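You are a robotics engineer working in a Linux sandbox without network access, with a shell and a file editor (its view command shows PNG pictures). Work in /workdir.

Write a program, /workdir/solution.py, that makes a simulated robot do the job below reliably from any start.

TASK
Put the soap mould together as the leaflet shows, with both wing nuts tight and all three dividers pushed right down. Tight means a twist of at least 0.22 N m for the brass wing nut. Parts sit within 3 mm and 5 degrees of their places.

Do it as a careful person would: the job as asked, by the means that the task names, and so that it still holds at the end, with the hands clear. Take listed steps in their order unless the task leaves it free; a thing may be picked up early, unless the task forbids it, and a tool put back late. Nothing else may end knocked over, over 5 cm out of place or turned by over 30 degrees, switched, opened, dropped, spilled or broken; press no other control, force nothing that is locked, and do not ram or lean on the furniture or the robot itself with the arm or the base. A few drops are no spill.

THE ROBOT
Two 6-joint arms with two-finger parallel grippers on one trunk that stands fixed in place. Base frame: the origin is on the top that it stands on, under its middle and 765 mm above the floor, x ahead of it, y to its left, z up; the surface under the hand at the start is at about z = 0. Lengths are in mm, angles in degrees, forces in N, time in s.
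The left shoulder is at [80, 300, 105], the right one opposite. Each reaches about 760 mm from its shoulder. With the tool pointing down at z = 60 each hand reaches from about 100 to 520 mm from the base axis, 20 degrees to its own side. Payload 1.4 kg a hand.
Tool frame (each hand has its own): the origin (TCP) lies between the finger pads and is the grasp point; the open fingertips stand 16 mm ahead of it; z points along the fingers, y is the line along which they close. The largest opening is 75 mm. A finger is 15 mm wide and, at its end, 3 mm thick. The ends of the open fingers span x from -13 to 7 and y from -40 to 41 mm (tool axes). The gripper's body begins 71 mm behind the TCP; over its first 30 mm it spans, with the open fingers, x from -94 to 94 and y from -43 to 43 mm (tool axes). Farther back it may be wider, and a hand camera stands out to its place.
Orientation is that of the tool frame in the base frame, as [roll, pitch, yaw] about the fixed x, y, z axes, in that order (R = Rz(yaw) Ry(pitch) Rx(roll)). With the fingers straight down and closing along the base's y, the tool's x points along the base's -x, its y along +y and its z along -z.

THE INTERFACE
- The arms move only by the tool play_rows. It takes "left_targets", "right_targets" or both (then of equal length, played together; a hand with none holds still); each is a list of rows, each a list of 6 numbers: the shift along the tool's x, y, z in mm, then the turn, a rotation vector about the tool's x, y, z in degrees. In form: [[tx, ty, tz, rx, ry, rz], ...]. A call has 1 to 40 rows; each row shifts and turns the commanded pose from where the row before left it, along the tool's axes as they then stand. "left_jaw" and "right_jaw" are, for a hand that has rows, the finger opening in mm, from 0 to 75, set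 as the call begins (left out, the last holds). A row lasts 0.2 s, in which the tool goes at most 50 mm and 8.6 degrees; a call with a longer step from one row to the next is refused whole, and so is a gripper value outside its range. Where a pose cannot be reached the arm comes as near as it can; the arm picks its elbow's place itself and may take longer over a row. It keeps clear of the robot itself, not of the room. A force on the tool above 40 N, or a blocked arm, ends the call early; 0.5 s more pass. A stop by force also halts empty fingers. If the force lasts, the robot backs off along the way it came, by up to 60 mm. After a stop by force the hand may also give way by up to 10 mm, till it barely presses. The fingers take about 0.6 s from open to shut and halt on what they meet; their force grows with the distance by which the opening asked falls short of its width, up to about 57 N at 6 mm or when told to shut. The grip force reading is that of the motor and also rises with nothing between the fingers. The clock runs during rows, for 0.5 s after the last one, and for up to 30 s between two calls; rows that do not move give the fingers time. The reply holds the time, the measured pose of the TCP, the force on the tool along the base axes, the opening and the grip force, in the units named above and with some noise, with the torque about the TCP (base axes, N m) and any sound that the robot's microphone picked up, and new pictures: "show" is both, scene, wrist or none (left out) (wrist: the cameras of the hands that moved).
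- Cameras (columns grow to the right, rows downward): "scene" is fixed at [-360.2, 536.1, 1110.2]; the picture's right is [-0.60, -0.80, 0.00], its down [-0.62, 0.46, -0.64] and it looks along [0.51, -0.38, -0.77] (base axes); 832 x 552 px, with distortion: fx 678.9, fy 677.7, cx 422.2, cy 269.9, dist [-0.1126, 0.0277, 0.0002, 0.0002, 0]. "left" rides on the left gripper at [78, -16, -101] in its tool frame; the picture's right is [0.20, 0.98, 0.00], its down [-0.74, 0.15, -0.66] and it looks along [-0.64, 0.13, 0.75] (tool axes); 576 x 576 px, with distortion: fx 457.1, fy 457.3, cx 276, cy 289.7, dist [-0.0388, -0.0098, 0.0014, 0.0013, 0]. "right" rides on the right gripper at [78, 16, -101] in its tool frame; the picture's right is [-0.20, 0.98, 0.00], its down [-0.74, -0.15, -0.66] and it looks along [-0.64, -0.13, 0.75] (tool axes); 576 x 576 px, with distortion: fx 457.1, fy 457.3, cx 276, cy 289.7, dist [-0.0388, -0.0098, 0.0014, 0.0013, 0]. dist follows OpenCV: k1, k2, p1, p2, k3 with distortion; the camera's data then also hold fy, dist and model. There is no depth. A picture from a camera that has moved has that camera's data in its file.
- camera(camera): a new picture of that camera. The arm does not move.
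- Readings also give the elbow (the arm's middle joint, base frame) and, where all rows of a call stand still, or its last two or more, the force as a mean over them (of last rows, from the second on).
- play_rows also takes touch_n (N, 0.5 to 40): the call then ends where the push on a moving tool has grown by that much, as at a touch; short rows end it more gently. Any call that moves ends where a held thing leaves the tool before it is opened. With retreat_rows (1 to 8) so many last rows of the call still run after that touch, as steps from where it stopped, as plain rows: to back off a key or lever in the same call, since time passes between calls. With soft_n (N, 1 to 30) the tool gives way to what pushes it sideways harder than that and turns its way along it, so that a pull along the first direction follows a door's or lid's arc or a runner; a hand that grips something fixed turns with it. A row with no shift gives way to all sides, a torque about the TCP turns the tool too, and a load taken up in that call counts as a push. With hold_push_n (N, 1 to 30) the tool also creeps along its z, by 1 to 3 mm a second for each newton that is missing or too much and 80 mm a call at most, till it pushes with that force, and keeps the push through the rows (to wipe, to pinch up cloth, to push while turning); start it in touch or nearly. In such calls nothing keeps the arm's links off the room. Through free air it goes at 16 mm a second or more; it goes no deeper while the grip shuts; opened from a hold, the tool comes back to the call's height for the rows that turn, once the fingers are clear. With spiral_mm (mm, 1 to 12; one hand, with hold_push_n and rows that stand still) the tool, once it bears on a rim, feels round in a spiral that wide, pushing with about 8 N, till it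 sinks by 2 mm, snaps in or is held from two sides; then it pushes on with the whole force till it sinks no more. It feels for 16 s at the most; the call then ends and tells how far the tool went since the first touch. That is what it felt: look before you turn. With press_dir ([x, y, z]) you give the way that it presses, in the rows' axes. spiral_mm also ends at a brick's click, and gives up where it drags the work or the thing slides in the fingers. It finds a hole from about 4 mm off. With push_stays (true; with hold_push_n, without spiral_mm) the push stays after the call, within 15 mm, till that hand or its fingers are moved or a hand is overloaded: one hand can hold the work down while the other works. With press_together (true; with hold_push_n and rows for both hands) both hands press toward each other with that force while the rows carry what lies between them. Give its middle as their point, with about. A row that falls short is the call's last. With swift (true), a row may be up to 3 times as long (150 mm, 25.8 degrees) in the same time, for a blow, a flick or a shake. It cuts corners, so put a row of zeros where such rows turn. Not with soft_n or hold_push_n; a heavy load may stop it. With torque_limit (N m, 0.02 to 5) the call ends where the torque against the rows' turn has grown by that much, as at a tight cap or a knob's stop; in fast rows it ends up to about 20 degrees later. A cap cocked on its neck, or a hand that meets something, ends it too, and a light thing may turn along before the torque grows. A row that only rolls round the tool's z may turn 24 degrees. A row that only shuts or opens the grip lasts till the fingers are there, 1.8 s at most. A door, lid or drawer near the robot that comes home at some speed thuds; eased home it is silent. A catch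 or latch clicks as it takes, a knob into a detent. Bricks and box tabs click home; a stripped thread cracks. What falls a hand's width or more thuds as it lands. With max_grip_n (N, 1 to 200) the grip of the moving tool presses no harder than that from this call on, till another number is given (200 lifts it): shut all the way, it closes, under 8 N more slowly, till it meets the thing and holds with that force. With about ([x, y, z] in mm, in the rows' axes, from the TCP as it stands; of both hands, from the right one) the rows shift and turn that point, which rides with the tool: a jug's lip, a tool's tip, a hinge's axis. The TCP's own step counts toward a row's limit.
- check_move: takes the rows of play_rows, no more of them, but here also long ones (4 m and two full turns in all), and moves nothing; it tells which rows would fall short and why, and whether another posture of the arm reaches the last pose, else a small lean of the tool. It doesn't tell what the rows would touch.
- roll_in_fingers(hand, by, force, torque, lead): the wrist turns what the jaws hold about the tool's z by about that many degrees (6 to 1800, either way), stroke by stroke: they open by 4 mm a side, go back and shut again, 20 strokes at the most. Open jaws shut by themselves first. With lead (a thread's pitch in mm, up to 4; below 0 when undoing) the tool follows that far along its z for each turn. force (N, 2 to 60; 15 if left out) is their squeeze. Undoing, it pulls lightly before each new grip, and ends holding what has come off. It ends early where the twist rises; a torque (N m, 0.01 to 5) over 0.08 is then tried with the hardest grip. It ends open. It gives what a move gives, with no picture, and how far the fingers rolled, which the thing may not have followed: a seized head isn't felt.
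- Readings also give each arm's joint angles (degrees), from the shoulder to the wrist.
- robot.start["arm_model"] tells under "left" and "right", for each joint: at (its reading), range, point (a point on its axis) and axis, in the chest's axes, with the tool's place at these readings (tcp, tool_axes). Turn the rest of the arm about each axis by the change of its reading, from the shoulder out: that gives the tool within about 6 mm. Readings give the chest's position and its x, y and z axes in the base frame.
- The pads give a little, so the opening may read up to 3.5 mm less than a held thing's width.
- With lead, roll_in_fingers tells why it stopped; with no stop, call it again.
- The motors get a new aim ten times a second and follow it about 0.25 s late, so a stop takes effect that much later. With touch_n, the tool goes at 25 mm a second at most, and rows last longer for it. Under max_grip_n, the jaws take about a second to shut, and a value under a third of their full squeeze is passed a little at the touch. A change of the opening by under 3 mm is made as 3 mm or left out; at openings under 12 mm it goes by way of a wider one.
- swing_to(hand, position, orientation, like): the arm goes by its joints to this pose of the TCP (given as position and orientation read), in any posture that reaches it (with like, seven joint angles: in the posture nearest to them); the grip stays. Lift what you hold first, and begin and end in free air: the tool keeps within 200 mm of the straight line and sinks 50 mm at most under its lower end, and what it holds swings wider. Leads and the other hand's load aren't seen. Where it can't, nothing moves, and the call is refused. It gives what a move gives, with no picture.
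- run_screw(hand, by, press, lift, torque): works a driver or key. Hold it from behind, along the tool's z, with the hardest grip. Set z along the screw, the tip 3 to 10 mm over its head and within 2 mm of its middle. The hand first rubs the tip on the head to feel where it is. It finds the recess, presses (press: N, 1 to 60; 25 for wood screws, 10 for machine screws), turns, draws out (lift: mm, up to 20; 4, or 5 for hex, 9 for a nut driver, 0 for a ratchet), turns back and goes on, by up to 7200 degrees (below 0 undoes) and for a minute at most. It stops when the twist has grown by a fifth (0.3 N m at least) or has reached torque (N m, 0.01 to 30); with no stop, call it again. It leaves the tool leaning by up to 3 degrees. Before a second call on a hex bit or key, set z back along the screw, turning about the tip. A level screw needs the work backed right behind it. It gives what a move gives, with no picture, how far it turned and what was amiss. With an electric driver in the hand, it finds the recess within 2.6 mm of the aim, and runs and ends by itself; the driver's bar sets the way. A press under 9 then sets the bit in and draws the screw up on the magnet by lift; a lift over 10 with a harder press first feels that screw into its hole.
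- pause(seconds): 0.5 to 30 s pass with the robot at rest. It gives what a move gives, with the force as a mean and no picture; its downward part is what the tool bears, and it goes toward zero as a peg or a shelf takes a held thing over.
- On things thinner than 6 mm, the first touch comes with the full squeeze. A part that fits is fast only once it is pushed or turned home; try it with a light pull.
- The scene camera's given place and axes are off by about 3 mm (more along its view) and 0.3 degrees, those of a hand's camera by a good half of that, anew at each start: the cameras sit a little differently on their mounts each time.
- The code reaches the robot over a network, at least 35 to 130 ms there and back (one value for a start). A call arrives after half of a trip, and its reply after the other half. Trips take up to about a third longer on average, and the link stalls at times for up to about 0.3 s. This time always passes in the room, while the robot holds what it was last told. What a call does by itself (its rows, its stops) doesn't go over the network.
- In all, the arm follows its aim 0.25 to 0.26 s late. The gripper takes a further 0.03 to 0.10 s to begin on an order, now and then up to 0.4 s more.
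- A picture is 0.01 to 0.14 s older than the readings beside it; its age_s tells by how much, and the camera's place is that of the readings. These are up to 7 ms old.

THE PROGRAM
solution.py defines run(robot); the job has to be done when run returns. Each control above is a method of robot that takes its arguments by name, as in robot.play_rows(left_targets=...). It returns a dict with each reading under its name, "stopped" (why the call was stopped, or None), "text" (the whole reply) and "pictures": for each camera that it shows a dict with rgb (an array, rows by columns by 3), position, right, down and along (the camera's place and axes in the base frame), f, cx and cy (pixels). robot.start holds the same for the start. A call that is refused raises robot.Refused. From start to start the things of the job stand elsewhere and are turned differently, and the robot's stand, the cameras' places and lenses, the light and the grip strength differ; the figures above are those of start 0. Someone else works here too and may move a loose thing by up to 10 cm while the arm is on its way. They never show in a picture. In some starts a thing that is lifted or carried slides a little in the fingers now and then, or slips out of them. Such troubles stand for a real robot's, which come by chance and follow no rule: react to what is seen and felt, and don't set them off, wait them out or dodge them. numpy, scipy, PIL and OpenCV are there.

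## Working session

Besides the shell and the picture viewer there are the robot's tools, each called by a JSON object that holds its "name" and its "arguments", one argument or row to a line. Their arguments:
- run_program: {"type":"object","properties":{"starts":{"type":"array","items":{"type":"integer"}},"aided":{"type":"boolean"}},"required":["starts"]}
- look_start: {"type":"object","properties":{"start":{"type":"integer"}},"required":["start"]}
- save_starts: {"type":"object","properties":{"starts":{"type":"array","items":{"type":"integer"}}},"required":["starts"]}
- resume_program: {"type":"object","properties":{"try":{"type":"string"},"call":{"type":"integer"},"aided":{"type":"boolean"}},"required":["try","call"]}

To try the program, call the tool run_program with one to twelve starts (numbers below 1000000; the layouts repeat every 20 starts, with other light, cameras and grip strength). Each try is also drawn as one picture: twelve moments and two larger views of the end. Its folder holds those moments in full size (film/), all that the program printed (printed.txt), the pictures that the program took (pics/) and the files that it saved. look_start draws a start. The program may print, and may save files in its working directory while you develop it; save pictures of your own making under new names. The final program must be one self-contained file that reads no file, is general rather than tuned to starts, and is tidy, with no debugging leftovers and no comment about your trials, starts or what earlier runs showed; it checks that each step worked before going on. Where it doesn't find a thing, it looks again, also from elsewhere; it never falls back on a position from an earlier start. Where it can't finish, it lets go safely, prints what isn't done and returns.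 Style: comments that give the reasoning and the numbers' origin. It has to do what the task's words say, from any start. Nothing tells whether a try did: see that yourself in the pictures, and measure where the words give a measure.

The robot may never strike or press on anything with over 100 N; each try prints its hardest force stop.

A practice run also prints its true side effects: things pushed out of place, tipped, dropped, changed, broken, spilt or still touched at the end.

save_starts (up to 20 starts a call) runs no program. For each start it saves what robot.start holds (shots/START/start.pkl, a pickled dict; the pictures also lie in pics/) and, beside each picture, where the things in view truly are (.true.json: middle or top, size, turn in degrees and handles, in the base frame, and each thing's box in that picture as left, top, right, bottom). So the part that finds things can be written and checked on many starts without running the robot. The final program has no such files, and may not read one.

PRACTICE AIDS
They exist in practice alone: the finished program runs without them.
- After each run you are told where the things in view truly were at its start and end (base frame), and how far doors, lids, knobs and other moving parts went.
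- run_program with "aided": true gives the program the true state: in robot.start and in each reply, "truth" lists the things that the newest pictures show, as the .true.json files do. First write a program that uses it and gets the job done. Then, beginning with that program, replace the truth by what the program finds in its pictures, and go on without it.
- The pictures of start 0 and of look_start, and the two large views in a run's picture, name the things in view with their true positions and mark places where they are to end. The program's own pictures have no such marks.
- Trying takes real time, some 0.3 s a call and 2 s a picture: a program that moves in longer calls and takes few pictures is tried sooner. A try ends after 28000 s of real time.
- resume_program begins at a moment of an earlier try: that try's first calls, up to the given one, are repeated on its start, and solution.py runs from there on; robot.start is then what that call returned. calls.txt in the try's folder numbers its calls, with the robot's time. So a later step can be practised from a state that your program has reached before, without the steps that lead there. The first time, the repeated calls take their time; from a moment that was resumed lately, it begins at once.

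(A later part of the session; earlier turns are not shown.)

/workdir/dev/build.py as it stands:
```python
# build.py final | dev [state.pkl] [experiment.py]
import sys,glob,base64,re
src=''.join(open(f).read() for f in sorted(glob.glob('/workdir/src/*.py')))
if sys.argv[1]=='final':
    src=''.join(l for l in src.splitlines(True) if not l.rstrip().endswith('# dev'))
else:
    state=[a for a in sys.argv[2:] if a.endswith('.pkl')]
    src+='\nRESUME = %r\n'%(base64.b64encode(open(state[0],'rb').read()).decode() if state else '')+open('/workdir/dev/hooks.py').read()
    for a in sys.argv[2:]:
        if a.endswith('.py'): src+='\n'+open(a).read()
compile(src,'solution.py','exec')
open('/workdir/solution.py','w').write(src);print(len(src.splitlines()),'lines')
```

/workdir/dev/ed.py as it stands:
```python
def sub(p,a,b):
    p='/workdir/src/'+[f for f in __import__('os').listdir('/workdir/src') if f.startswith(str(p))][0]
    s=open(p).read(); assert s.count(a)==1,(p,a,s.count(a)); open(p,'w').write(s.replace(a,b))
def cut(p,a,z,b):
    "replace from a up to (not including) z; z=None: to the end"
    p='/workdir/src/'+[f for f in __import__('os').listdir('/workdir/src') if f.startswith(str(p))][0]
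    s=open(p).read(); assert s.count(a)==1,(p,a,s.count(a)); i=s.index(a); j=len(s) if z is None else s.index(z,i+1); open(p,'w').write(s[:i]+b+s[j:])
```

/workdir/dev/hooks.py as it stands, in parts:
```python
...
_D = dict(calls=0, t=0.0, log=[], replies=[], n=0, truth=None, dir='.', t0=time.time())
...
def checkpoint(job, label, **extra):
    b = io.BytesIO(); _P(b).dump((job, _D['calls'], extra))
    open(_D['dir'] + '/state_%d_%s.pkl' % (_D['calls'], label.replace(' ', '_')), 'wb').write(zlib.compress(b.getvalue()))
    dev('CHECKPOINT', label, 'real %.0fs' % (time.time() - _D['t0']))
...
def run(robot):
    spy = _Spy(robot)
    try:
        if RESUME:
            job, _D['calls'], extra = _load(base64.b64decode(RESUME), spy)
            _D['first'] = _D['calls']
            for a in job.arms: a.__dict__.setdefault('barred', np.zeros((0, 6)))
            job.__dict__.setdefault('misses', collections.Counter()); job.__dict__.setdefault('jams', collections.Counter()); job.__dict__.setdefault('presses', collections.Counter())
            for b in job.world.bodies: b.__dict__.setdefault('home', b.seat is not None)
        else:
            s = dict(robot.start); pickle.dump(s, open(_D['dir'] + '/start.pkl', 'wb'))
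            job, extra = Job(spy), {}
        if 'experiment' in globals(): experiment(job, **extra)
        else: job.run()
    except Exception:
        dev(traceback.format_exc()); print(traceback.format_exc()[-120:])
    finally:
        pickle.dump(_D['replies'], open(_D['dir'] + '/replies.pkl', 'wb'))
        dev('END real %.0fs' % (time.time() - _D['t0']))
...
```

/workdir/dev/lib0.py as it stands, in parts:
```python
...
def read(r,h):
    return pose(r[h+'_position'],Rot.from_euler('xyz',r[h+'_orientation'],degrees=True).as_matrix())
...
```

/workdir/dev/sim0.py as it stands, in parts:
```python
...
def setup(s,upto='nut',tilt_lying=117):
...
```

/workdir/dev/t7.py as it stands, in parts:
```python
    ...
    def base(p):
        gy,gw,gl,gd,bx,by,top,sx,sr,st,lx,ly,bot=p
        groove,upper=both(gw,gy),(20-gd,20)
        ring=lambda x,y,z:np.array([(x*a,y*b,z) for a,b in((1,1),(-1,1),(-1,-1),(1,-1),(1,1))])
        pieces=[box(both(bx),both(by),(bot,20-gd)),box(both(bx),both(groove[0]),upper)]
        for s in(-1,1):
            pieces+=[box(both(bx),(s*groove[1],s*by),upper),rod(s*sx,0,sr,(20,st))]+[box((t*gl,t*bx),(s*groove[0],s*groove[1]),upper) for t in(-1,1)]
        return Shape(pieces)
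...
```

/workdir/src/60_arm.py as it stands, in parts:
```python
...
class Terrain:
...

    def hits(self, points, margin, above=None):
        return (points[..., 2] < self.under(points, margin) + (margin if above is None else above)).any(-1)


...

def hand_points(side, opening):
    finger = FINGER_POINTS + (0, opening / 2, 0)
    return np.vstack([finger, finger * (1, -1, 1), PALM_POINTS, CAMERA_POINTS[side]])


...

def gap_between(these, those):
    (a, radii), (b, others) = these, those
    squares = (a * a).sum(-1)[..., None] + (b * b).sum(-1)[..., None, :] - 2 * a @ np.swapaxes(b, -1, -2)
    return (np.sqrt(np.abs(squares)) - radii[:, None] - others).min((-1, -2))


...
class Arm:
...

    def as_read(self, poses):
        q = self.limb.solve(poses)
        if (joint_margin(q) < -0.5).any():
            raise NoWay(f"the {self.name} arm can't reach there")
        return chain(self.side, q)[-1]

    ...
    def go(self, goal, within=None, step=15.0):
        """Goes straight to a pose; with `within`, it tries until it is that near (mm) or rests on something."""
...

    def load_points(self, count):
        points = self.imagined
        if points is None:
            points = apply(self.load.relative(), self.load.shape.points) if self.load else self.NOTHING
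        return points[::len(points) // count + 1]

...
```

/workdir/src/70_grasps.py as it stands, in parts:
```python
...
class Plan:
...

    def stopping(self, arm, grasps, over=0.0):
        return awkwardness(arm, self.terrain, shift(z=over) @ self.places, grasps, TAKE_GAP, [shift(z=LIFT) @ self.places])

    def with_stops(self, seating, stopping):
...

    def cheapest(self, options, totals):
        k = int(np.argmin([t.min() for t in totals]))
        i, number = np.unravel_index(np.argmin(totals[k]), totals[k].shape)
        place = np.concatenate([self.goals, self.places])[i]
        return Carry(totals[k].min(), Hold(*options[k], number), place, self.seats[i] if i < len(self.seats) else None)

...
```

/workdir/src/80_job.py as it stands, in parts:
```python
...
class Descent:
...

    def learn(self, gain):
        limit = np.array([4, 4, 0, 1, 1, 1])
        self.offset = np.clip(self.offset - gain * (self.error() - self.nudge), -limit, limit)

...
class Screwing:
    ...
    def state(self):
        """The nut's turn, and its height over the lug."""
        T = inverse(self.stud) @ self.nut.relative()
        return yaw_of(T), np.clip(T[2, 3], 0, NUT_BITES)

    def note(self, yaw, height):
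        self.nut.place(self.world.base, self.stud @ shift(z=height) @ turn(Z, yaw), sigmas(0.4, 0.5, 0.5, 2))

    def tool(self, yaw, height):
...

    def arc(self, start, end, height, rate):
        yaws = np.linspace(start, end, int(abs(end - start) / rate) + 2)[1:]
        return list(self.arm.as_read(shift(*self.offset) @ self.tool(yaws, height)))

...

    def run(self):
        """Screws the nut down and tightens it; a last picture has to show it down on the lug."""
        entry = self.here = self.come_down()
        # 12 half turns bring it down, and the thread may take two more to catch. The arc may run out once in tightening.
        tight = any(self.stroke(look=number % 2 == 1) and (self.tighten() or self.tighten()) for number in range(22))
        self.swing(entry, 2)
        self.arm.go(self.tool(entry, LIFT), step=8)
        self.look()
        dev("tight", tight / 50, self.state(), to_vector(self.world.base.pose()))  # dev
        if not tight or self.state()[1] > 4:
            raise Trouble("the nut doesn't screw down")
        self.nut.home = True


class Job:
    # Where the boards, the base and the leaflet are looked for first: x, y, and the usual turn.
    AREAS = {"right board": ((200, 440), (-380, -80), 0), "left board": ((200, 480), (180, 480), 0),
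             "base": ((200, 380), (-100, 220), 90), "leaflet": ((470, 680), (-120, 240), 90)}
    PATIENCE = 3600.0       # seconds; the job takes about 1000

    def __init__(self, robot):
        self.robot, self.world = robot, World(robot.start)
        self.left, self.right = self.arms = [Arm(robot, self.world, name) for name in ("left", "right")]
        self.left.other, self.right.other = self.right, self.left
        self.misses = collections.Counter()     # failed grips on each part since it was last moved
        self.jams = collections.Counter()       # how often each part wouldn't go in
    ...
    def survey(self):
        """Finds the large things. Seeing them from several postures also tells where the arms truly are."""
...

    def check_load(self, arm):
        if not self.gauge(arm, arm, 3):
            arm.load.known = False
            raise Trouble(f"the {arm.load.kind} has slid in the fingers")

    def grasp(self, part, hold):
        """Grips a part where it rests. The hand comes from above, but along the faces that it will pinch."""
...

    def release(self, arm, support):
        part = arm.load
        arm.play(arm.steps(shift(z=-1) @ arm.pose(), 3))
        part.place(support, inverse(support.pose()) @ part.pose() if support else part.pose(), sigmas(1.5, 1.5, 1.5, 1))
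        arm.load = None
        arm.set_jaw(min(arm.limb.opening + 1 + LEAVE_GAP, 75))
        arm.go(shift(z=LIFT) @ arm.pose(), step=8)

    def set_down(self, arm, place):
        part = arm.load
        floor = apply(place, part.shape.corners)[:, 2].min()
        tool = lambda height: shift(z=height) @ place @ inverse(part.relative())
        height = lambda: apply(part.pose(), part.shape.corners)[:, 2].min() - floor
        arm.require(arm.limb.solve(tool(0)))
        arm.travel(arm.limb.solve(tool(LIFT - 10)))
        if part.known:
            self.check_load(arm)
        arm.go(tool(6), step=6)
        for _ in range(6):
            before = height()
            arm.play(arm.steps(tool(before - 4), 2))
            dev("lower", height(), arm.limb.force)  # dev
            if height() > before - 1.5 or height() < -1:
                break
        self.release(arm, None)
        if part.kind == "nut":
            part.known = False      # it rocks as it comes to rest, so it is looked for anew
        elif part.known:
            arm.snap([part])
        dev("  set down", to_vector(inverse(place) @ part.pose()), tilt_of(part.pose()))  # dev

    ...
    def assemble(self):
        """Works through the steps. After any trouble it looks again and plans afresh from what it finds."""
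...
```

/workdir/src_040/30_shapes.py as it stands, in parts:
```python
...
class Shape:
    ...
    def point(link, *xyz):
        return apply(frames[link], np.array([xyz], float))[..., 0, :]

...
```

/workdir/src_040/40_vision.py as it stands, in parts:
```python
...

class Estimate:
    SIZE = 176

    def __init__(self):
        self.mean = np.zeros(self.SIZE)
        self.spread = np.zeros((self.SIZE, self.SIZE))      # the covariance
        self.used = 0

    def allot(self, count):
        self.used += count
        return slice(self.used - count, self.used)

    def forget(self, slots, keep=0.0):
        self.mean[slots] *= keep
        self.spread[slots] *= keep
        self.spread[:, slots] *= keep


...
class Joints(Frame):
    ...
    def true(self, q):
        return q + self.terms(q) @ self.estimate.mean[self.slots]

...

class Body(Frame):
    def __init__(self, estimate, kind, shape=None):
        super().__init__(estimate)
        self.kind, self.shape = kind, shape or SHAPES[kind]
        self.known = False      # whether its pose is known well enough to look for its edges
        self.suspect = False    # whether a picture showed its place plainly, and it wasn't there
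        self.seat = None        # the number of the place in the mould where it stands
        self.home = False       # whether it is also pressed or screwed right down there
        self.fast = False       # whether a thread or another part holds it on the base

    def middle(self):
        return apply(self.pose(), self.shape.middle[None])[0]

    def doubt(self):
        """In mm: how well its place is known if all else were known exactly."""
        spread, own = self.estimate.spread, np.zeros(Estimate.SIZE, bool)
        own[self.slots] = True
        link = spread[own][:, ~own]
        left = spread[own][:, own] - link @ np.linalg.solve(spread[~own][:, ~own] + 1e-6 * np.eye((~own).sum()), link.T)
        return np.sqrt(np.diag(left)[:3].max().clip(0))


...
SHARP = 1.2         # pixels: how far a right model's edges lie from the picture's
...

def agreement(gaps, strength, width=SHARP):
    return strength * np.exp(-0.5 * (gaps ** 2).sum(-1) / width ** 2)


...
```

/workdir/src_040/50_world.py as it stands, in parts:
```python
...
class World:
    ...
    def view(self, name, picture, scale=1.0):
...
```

```bash
cd /workdir && cat src/50_world.py
```

```text
class Limb:
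    """Where an arm and its camera truly are, as far as the estimate knows."""

    def __init__(self, estimate, name, start):
        self.estimate, self.name, self.side = estimate, name, 1 if name == "left" else -1
        self.joints = Joints(estimate, self.side)
        self.hand = Frame(estimate, self.joints, sigma=sigmas(0.7, 0.7, 1.0, 1.0))
        self.tool = Frame(estimate, self.hand, sigma=self.UNEXPLAINED)
        self.note(start)
        picture = start["pictures"][name]
        self.lens = Lens(picture)
        self.camera = Frame(estimate, self.tool, inverse(self.read) @ camera_pose(picture), sigmas(1.7, 1.7, 0.25, 0.25))
        self.q_seen = self.joints.q

    # What the joints' terms leave unexplained; it changes smoothly with the posture.
    UNEXPLAINED = sigmas(0.8, 0.8, 0.25, 0.25)

    def note(self, reply):
        """Takes in the readings of a reply."""
        self.read = shift(*reply[self.name + "_position"])
        self.read[:3, :3] = Rotation.from_euler("xyz", reply[self.name + "_orientation"], degrees=True).as_matrix()
        q = solve_joints(self.side, self.read)
        self.joints.q = q if np.isfinite(q).all() else np.delete(reply[self.name + "_joint angles"], 2)
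        self.time, self.opening = reply["time_s"], reply[self.name + "_opening"]
        self.force = np.array(reply.get(self.name + "_mean force", reply[self.name + "_force"]))
        self.torque = np.array(reply[self.name + "_wrist_torque"])

    def age(self):
        """Lets go of the unexplained part, the more the farther the joints went since the last picture."""
        keep = 0.98 * np.exp(-0.5 * (norm(self.joints.q - self.q_seen) / 40) ** 2)
        self.estimate.forget(self.tool.slots, keep)
        self.tool.loosen(self.UNEXPLAINED * np.sqrt(1 - keep ** 2))
        self.q_seen = self.joints.q

    def frames(self, q):
        """The true frames of the links, and last the tool's, at these readings."""
        stand = self.joints.parent.pose()
        frames = [stand @ F for F in chain(self.side, self.joints.true(np.asarray(q)))]
        return frames[:-1] + [frames[-1] @ self.hand.relative() @ self.tool.relative()]

    def solve(self, T):
        """The joint readings at which the tool truly is at T."""
        wanted = inverse(self.joints.parent.pose()) @ T @ inverse(self.hand.relative() @ self.tool.relative())
        q = true = solve_joints(self.side, wanted)
        for _ in range(3):
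            q = true - (self.joints.true(q) - q)
        return q


def robot_outline(limb, other, camera, tool=None, opening=None):
    """The pieces and balls of both arms, in the axes of a camera (limb's own, or the scene's)."""
    back = inverse(camera)
    pieces, balls = [apply(back, p) for p in MAST], []
    for arm in (limb, other):
        mine = arm is limb and tool is not None
        T = back @ (tool if mine else arm.tool.pose())
        pieces += [apply(T, p) for p in hand_pieces(opening if mine else arm.opening)]
        if not mine:
            pieces += [apply(T, p) for p in camera_pieces(arm.side)]
            centres, radii = arm_balls(arm.frames(arm.joints.q))
            balls += zip(apply(back, centres), radii)
    return pieces, balls


class World:
    """The robot and the things of the job, kept up to date from pictures."""

    ENOUGH = 8.0        # weight of edges in view, about three long ones, below which a body isn't judged
    FITS = 0.38         # share of matching edges: between a right fit's and a wrong one's

    def __init__(self, start):
        self.estimate = e = Estimate()
        self.limbs = {name: Limb(e, name, start) for name in ("left", "right")}
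        # The brief's 3 mm and 0.3 degrees.
        self.overview = Frame(e, None, camera_pose(start["pictures"]["scene"]), sigmas(3, 4, 0.3, 0.3))
        self.bodies = [Body(e, kind) for kind in ("base", "left board", "right board", "leaflet", "side", "side",
                                                  "end", "end", "long", "short", "short", "nut", "nut")]
        self.base, self.left_board, self.right_board, self.leaflet = self.bodies[:4]
        for board, racks in ((self.left_board, LEFT_RACKS), (self.right_board, RIGHT_RACKS)):
            for kind, places in racks.items():
                for part, (x, y) in zip(self.of(kind), places):
                    part.place(board, shift(x, y, BOARD_TOP), (3, 0.3, 0.1, 0.7, 0.1, 0.3))
        self.find_mounts(start)

    def find_mounts(self, start):
        """The hand cameras sit a little differently each time; the fingers' outlines tell how."""
        fingers = Body(self.estimate, "nut")
        for name, limb in self.limbs.items():
            fingers.shape = Shape(hand_pieces(limb.opening)[:10], step=1.5)
            fingers.place(limb.tool, shift(), sigmas(0.2, 0.2, 0.05, 0.05))
            view = View(start["pictures"][name], limb.camera)
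            view.block([])
            fit = Fit(self.estimate, view, [fingers], [fingers])
            fit.search([fingers])
            fit.polish()
            fit.commit()

    def of(self, kind):
        return [b for b in self.bodies if b.kind == kind]

    def known(self):
        return [b for b in self.bodies if b.known]

    def view(self, name, picture, scale=1.0):
        limb = self.limbs.get(name)
        view = View(picture, limb.camera if limb else self.overview, scale)
        if limb:
            other = self.limbs["right" if name == "left" else "left"]
            view.block(*robot_outline(limb, other, view.camera.pose(), limb.tool.pose(), limb.opening))
        else:
            view.block(*robot_outline(*self.limbs.values(), view.camera.pose()))
        return view

    def see(self, view, watch=()):
        """Corrects the estimate by a picture, and returns the verdict on each body.

        The watched bodies are searched for one by one. A body that doesn't fit has no say.
        """
        for limb in self.limbs.values():
            limb.age()
        for body in self.known():
            body.loosen(sigmas(0.1, 0.05, 0.015, 0.03))     # so that no fit is ever final
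        bodies = [b for b in self.known() if b is not self.leaflet or view.camera is self.overview]
        for healing in (False, True):
            fit = Fit(self.estimate, view, bodies, self.known())
            fit.search(bodies)
            fit.search(bodies, 600)
            for body in watch:
                fit.search([b for b in bodies if b.rides_on(body)], 1200)
            fit.polish()
            verdict = fit.verdict()
            # What stands free and fits badly in plain view may have been nudged: doubt it, and fit again.
            # Not so a nut, which may have rolled or dropped a step as well.
            nudged = [b for b, (shown, share) in verdict.items()
                      if b.parent is None and b.kind != "nut" and shown > 4 * self.ENOUGH and share < self.FITS + 0.1]
            if healing or not nudged or view.camera is self.overview:
                break
            fit.undo()
            for body in nudged:
                body.loosen(sigmas(4, 0.3, 0.1, 1.5))
            watch = list(watch) + nudged
        for body, (shown, share) in verdict.items():
            if shown > self.ENOUGH * (1 if body in watch else 3):
                # What stands on a body bears witness for it.
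                weights, shares = np.transpose([v for b, v in verdict.items() if b.rides_on(body)])
                body.suspect = max(share, np.average(shares, weights=weights) - 0.1) < self.FITS - 0.05
        # A glimpse of a vaguely known body matches too easily to be believed.
        fit.bodies = [b for b, (shown, share) in verdict.items()
                      if share >= self.FITS and shown > (3 if b.doubt() < 2 or b in watch else 4 * self.ENOUGH)]
        if sum(verdict[b][0] for b in fit.bodies) < self.ENOUGH:
            fit.undo()
            return {b: (shown, min(share, CHANCE)) for b, (shown, share) in verdict.items()}
        fit.move(0)
        fit.polish((SHARP,) * 3)
        fit.commit()
        return verdict

    def sinking(self, body):
        """How deep a body reaches into the table or a known thing; negative if it floats."""
        points = apply(body.pose(), np.vstack([body.shape.points, body.shape.skin]))
        return max([-points[:, 2].min()] + [b.shape.depth(apply(inverse(b.pose()), points)).max()
                                            for b in self.known() if not b.rides_on(body)])


class Still:
    """A camera as it stood when it took a picture."""

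    def __init__(self, camera):
        self.stood = camera.pose()

    def pose(self):
        return self.stood

    def motion(self):
        return np.zeros((6, Estimate.SIZE))


class Hunt:
    """Finds a body, with what rides on it, whose pose isn't known.

    In one picture, wood grain and parallel edges can pass for a part; in two from different sides they don't.
    """

    def __init__(self, world, body):
        self.world, self.body = world, body
        self.group = [b for b in world.bodies if b.rides_on(body)]
        self.others = [b for b in world.known() if b not in self.group]
        self.views, self.poses = [], []

    def guess(self, view, turns, places, spacing, count):
        """The most promising distinct poses among all turns (poses) shifted to all places (n x 3).

        For speed, the outline and the colours of each turn are moved about as they are.
        """
        camera, middle, scores = view.camera.pose(), places.mean(0), []
        moves = ((places - middle) @ camera[:3, :3]).astype(np.float32)[:, None]
        for T in turns:
            self.body.place(None, shift(*middle) @ T, np.zeros(6))
            c = Contour(view, camera, self.group, self.group, anywhere=True)
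            i = np.arange(len(c.points))[::len(c.points) // 110 + 1]
            points = c.points[i].astype(np.float32) + moves
            pixels = view.project(points)
            found = view.shows(pixels, points[..., 2]) * (agreement(*view.match(pixels, c.bins[i]), 2.0) - CHANCE)
            skin, colours = (a[::len(a) // 110 + 1] for a in skin_in_sight(camera, self.group, self.group))
            scores.append(found @ c.weights[i] / max(c.weights[i].sum(), 1e-9)
                          + 0.7 * view.colour_match(skin.astype(np.float32) + moves, colours).mean(1))
        order = np.argsort(-np.ravel(scores))[:3000]
        poses, chosen = shift(*places[order % len(places)].T) @ turns[order // len(places)], []
        corners = self.body.shape.corners[::5]
        while len(poses) and len(chosen) < count:
            chosen.append(poses[0])
            poses = poses[norm(apply(poses, corners) - apply(poses[0], corners), axis=-1).max(1) > spacing]
        return chosen

    def fit(self, view):
        """Fits the body alone to a picture. Returns a score, the weight of edges in view, and whether it fits."""
        estimate, body, screens = self.world.estimate, self.body, self.group + self.others
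        own = np.zeros_like(estimate.spread)
        own[body.slots, body.slots] = estimate.spread[body.slots, body.slots]
        fit = Fit(estimate, view, self.group, screens, own)
        fit.search(self.group, 300)
        fit.polish()
        estimate.spread[body.slots, body.slots] = fit.spread()[body.slots, body.slots]
        body.loosen(sigmas(1.2, 1.2, 0.5, 0.5))     # by that much the cameras of two pictures may disagree
        shown, share = np.transpose(list(fit.verdict().values()))
        shown, share = shown.sum(), shown @ share / max(shown.sum(), 1e-9)
        match = view.colour_match(*skin_in_sight(view.camera.pose(), self.group, screens))
        colour = match.sum() / max(np.count_nonzero(match), 1)
        return (shown * (share - World.FITS + 0.7 * colour) - 0.25 * fit.z @ fit.z, shown,
                share > World.FITS + 0.05 and colour > -0.2)

    def choose(self, view, poses, sigma, pivot=None):
        """Leaves the body at that pose which, fitted to one picture, does best. Returns whether it fits."""
        results = []
        for T in poses:
            self.body.place(None, T, sigma, pivot)
            results.append((*self.fit(view), self.body.pose()))
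        _, shown, fits, T = max(results, key=lambda result: result[0])
        self.body.place(None, T, sigma, pivot)
        return fits and shown > World.ENOUGH

    def brass_spots(self, view):
        """Middles of the brass patches that no known nut explains, taken to lie 15 mm up."""
        camera, height = view.camera.pose(), 15.0
        mask = ((view.classes()[COLOURS.index("brass")] > 0) & np.isinf(view.blocked)).astype(np.uint8)
        for body in self.others:
            points = apply(inverse(camera) @ body.pose(), body.shape.corners)
            if body.kind == "nut" and points[:, 2].min() > 20:
                outline = cv2.convexHull(view.project(points).astype(np.int32))
                cv2.fillConvexPoly(mask, outline, 0)
                cv2.polylines(mask, [outline], True, 0, 7)
        # Glints split a patch, so pieces within about 10 mm are joined.
        pixel = (camera[2, 3] - height) / view.focal[0] * 1.2
        size = int(10 / pixel) | 1
        count, labels = cv2.connectedComponents(cv2.dilate(mask, np.ones((size, size), np.uint8)))
        found = []
        for k in range(1, count):
            v, u = np.nonzero(mask * (labels == k))
            ray = camera[:3, :3] @ np.r_[((u.mean(), v.mean()) - view.centre) / view.focal, 1]
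            depth = (height - camera[2, 3]) / min(ray[2], -1e-3)
            found.append((len(u) * (depth / view.focal[0]) ** 2, camera[:3, 3] + depth * ray))
        # A nut shows 200 to 700 mm^2, of which glints and shade may take most.
        return [place for area, place in found if 40 < area < 1600 and -50 < place[0] < 560 and abs(place[1]) < 620]

    def resting_guesses(self, view, near):
        """Poses in which the body may rest: a nut at the brass patches, all else as far off as it can have got."""
        shape, nut = self.body.shape, self.body.kind == "nut"
        centres, offsets = [near], np.arange(-120, 121, 6.0)
        if nut:
            spots = sorted(self.brass_spots(view), key=lambda spot: norm(spot - near))
            centres, offsets = spots[:1] + centres * bool(not spots or norm(spots[0] - near) > 12), offsets[14:27] / 2.4
        ground = Terrain(self.others)
        ground.widened[0] = cv2.medianBlur(ground.heights.clip(0, 255).astype(np.uint8), 31)
        x, y = grid(offsets, offsets)
        poses = []
        for centre, tilts in itertools.product(centres, RESTS.get(self.body.kind, [[0]])):
            yaw, tilt = grid(np.arange(0, 360, min(8 / shape.radius / RAD, 15)), tilts)
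            turns = turn(Z, yaw) @ turn(X, tilt) @ shift(*-shape.middle)
            turns = shift(z=-apply(turns, shape.corners)[..., 2].min(1)) @ turns
            places = np.c_[centre[0] + x, centre[1] + y, 0 * x][np.hypot(x, y) < 1.1 * offsets[-1]]
            places[:, 2] = ground.under(places)
            poses += self.guess(view, turns, places, 6 if nut else 12, 6)
        return poses

    def seated_guesses(self, near):
        """Poses in those free seats of the mould that are near."""
        kind, base = self.body.kind, self.world.base
        taken = [b.seat for b in self.others if b.kind == kind]
        seats = seats_of(kind) if kind in RESTS and base.known else []
        poses = [T for number, turns in enumerate(seats) if number not in taken for T in base.pose() @ turns[:9]]
        return [T for T in poses if norm(T[:2, 3] - near[:2]) < 40]

    def frozen(self, name, picture, scale):
        """A view in which the edges of known things don't count, with those edges and how well each shows."""
        view = self.world.view(name, picture, scale)
        view.camera = Still(view.camera)
        c = Contour(view, view.camera.pose(), self.others, self.others)
        if self.body.kind != "nut":
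            for pixel in c.pixels:
                cv2.circle(view.blocked, tuple(map(int, pixel + 0.5)), 2, 0.0, -1)
        return view, c.points, c.weights * (agreement(*view.match(c.pixels, c.bins), 1.5) - World.FITS)

    def add(self, name, picture, near):
        """Takes in one more picture and leaves the body at the likeliest pose.

        Returns how many more pictures bear that pose out than speak against it.
        """
        body, results = self.body, []
        # The guesses lie some 3 pixels apart in the coarse picture.
        coarse = self.frozen(name, picture, 1.0 if name == "scene" else 0.6 if body.kind == "nut" else 0.36)[0]
        self.views.insert(0, self.frozen(name, picture, 1.0 if name == "scene" else 0.75))
        angle = min(4 / body.shape.radius / RAD, 9)
        for T in self.poses + self.seated_guesses(near) + self.resting_guesses(coarse, near):
            body.place(None, T, sigmas(3, 4, 1.5 * angle, angle) if body.kind in RESTS else sigmas(6, 0.3, 0.05, 2.5))
            if body.kind in RESTS:
                body.loosen((0, 0, 0, 9, 0, 0), T @ shift(*body.shape.middle))
            self.fit(coarse)
            total, votes = 0.0, 0
            for view, edges, showing in self.views:
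                score, shown, fits = self.fit(view)
                # Known edges that it would hide must not show.
                total += score - showing.sum() + showing[Screen(view.camera.pose(), self.group).visible(edges)].sum()
                votes += (shown > World.ENOUGH) * (1 if fits else -1)
            amiss = max(abs(self.world.sinking(body)) - 4, 0)
            results.append((total - amiss, votes * (amiss < 4), body.pose()))
        results.sort(key=lambda result: -result[0])
        # Turned over, a part differs only by its notches, which the next picture may show better.
        self.poses = [T for _, _, T in results[:5]]
        self.poses += [self.poses[0] @ body.shape.turned_over(axis) for axis in (X, Y) if body.kind in RESTS]
        body.place(None, self.poses[0], sigmas(2, 1.5, angle / 2, angle / 2) if body.kind in RESTS else sigmas(3, 0.3, 0.05, 1))
        dev("  find?", body.kind, near, body.middle(), tilt_of(body.pose()), results[0][1], np.array([r[0] for r in results[:5]]))  # dev
        return int(results[0][1])
```

```bash
cd /workdir && cat > src/00_head.py <<'EOF'
"""Puts the soap mould together in the leaflet's order: sides, ends, wing nuts, long divider, short dividers.

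The fits are far tighter than the arms' readings are true. So the program keeps a model of
both arms and of every thing (World) and corrects it by the edges in each picture. Each carry
is planned from that model (Plan), and each step is checked by a picture, by the fingers'
opening or by the wrist's torque. After any Trouble, the Job looks again and plans afresh.
"""

EOF
cat > /tmp/e2.py <<'EOF'
exec(open('dev/ed.py').read())
sub(80,'''    def run(self):
        try:
            if not self.world.base.known:
                self.survey()
                checkpoint(self, "survey")  # dev
            self.assemble()
''','''    def run(self):
        try:
            self.survey()
            checkpoint(self, "survey")  # dev
            self.assemble()
''')
sub(80,'''class Job:
    # Where the boards''','''class Job:
    """Finds the things, and fills the mould's seats one after the other."""

    # Where the boards''')
sub(80,'''    def check_load(self, arm):
''','''    def check_load(self, arm):
        """Looks whether the part is still in the hand, and how."""
''')
sub(80,'''    def release(self, arm, support):
''','''    def release(self, arm, support):
        """Eases off, so that the soft arm won't spring forward, then opens and rises. The part now rests on the support."""
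''')
sub(80,'''    def set_down(self, arm, place):
''','''    def set_down(self, arm, place):
        """Lowers the load onto a resting place, 4 mm at a time till it sinks no more, and lets go."""
''')
sub(80,'''    def learn(self, gain):
''','''    def learn(self, gain):
        """Offsets the aim by a share of the present error; more than 4 mm or 1 degree isn't friction."""
''')
sub(80,'''    def note(self, yaw, height):
''','''    def note(self, yaw, height):
        """Puts the nut's model at that turn and height on its stud."""
''')
sub(80,'''    def arc(self, start, end, height, rate):
''','''    def arc(self, start, end, height, rate):
        """Aims (as read) that turn the hand about the stud, by at most `rate` degrees a row."""
''')
sub(60,'''    def as_read(self, poses):
''','''    def as_read(self, poses):
        """What the robot will read when the tool truly is at these poses."""
''')
sub(60,'''    def load_points(self, count):
''','''    def load_points(self, count):
        """Up to that many points of what the hand holds (tool axes)."""
''')
sub(60,'''def gap_between(these, those):
''','''def gap_between(these, those):
    """The least room between two sets of balls, each given as centres and radii."""
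''')
sub(60,'''def hand_points(side, opening):
''','''def hand_points(side, opening):
    """Points on the outline of a hand and its camera (tool axes)."""
''')
sub(60,'''    def hits(self, points, margin, above=None):
''','''    def hits(self, points, margin, above=None):
        """Whether any of the points comes within margin of a thing's side, or within `above` of its top."""
''')
sub(40,'''class Body(Frame):
''','''class Body(Frame):
    """A thing on the table."""

''')
sub(40,'''class Estimate:
    SIZE = 176
''','''class Estimate:
    """The filter's state."""

    SIZE = 176      # room for 42 entries for each arm, and 6 for the scene camera, the fingers and each of 13 things
''')
sub(40,'''def agreement(gaps, strength, width=SHARP):
''','''def agreement(gaps, strength, width=SHARP):
    """From 0 to 1: how well a picture bears out each edge point."""
''')
sub(50,'''    def view(self, name, picture, scale=1.0):
''','''    def view(self, name, picture, scale=1.0):
        """A picture made ready for fitting, with the robot itself masked out."""
''')
sub(70,'''    def stopping(self, arm, grasps, over=0.0):
''','''    def stopping(self, arm, grasps, over=0.0):
        """Costs of holding the part at each resting place, or that far over it, with each grasp."""
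''')
sub(70,'''    def cheapest(self, options, totals):
''','''    def cheapest(self, options, totals):
        """The best carry, given for each arm and set of grasps a table of costs by place and grasp."""
''')
s=open('dev/hooks.py').read()
s=s.replace("            _D['first'] = _D['calls']\n","            _D['first'] = _D['calls']; Job.survey = lambda self: None\n"); open('dev/hooks.py','w').write(s)
EOF
python3 /tmp/e2.py && python3 dev/build.py dev && OPENBLAS_NUM_THREADS=1 timeout 550 python3 dev/fake.py 13,14 2>&1 | tail -8; python3 - <<'EOF'
exec(open('/workdir/dev/sim0.py').read())
w,a=setup(0); print(w.estimate.used)
EOF
```

```text
2921 lines
321 tight 0.02 (np.float64(-6.000000000000512), np.float64(0.6041666666666572)) [256. 128.   0.   0.   0.  91.]
433 tight 0.02 (np.float64(49.00000000000077), np.float64(0.65625)) [256. 128.   0.   0.   0.  91.]
The mould is together.
13 calls 633 open []  Lsi12 Lsi12 Ren30 Ren30 Len30 Rnu45 Rnu45 Rnu45 Lnu18 Llo4 Rsh4 Lsh4 Rsh4 43s
288 tight 0.02 (np.float64(108.99999999999994), np.float64(0.4479166666666572)) [289. 106.   0.   0.   0.  86.]
384 tight 0.02 (np.float64(54.000000000000256), np.float64(0.6736111111111001)) [289. 106.   0.   0.   0.  86.]
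The mould is together.
14 calls 577 open []  Lsi12 Lsi12 Ren30 Ren30 Len30 Rnu45 Lnu45 Llo4 Rsh4 Lsh4 Rsh4 21s
174
```

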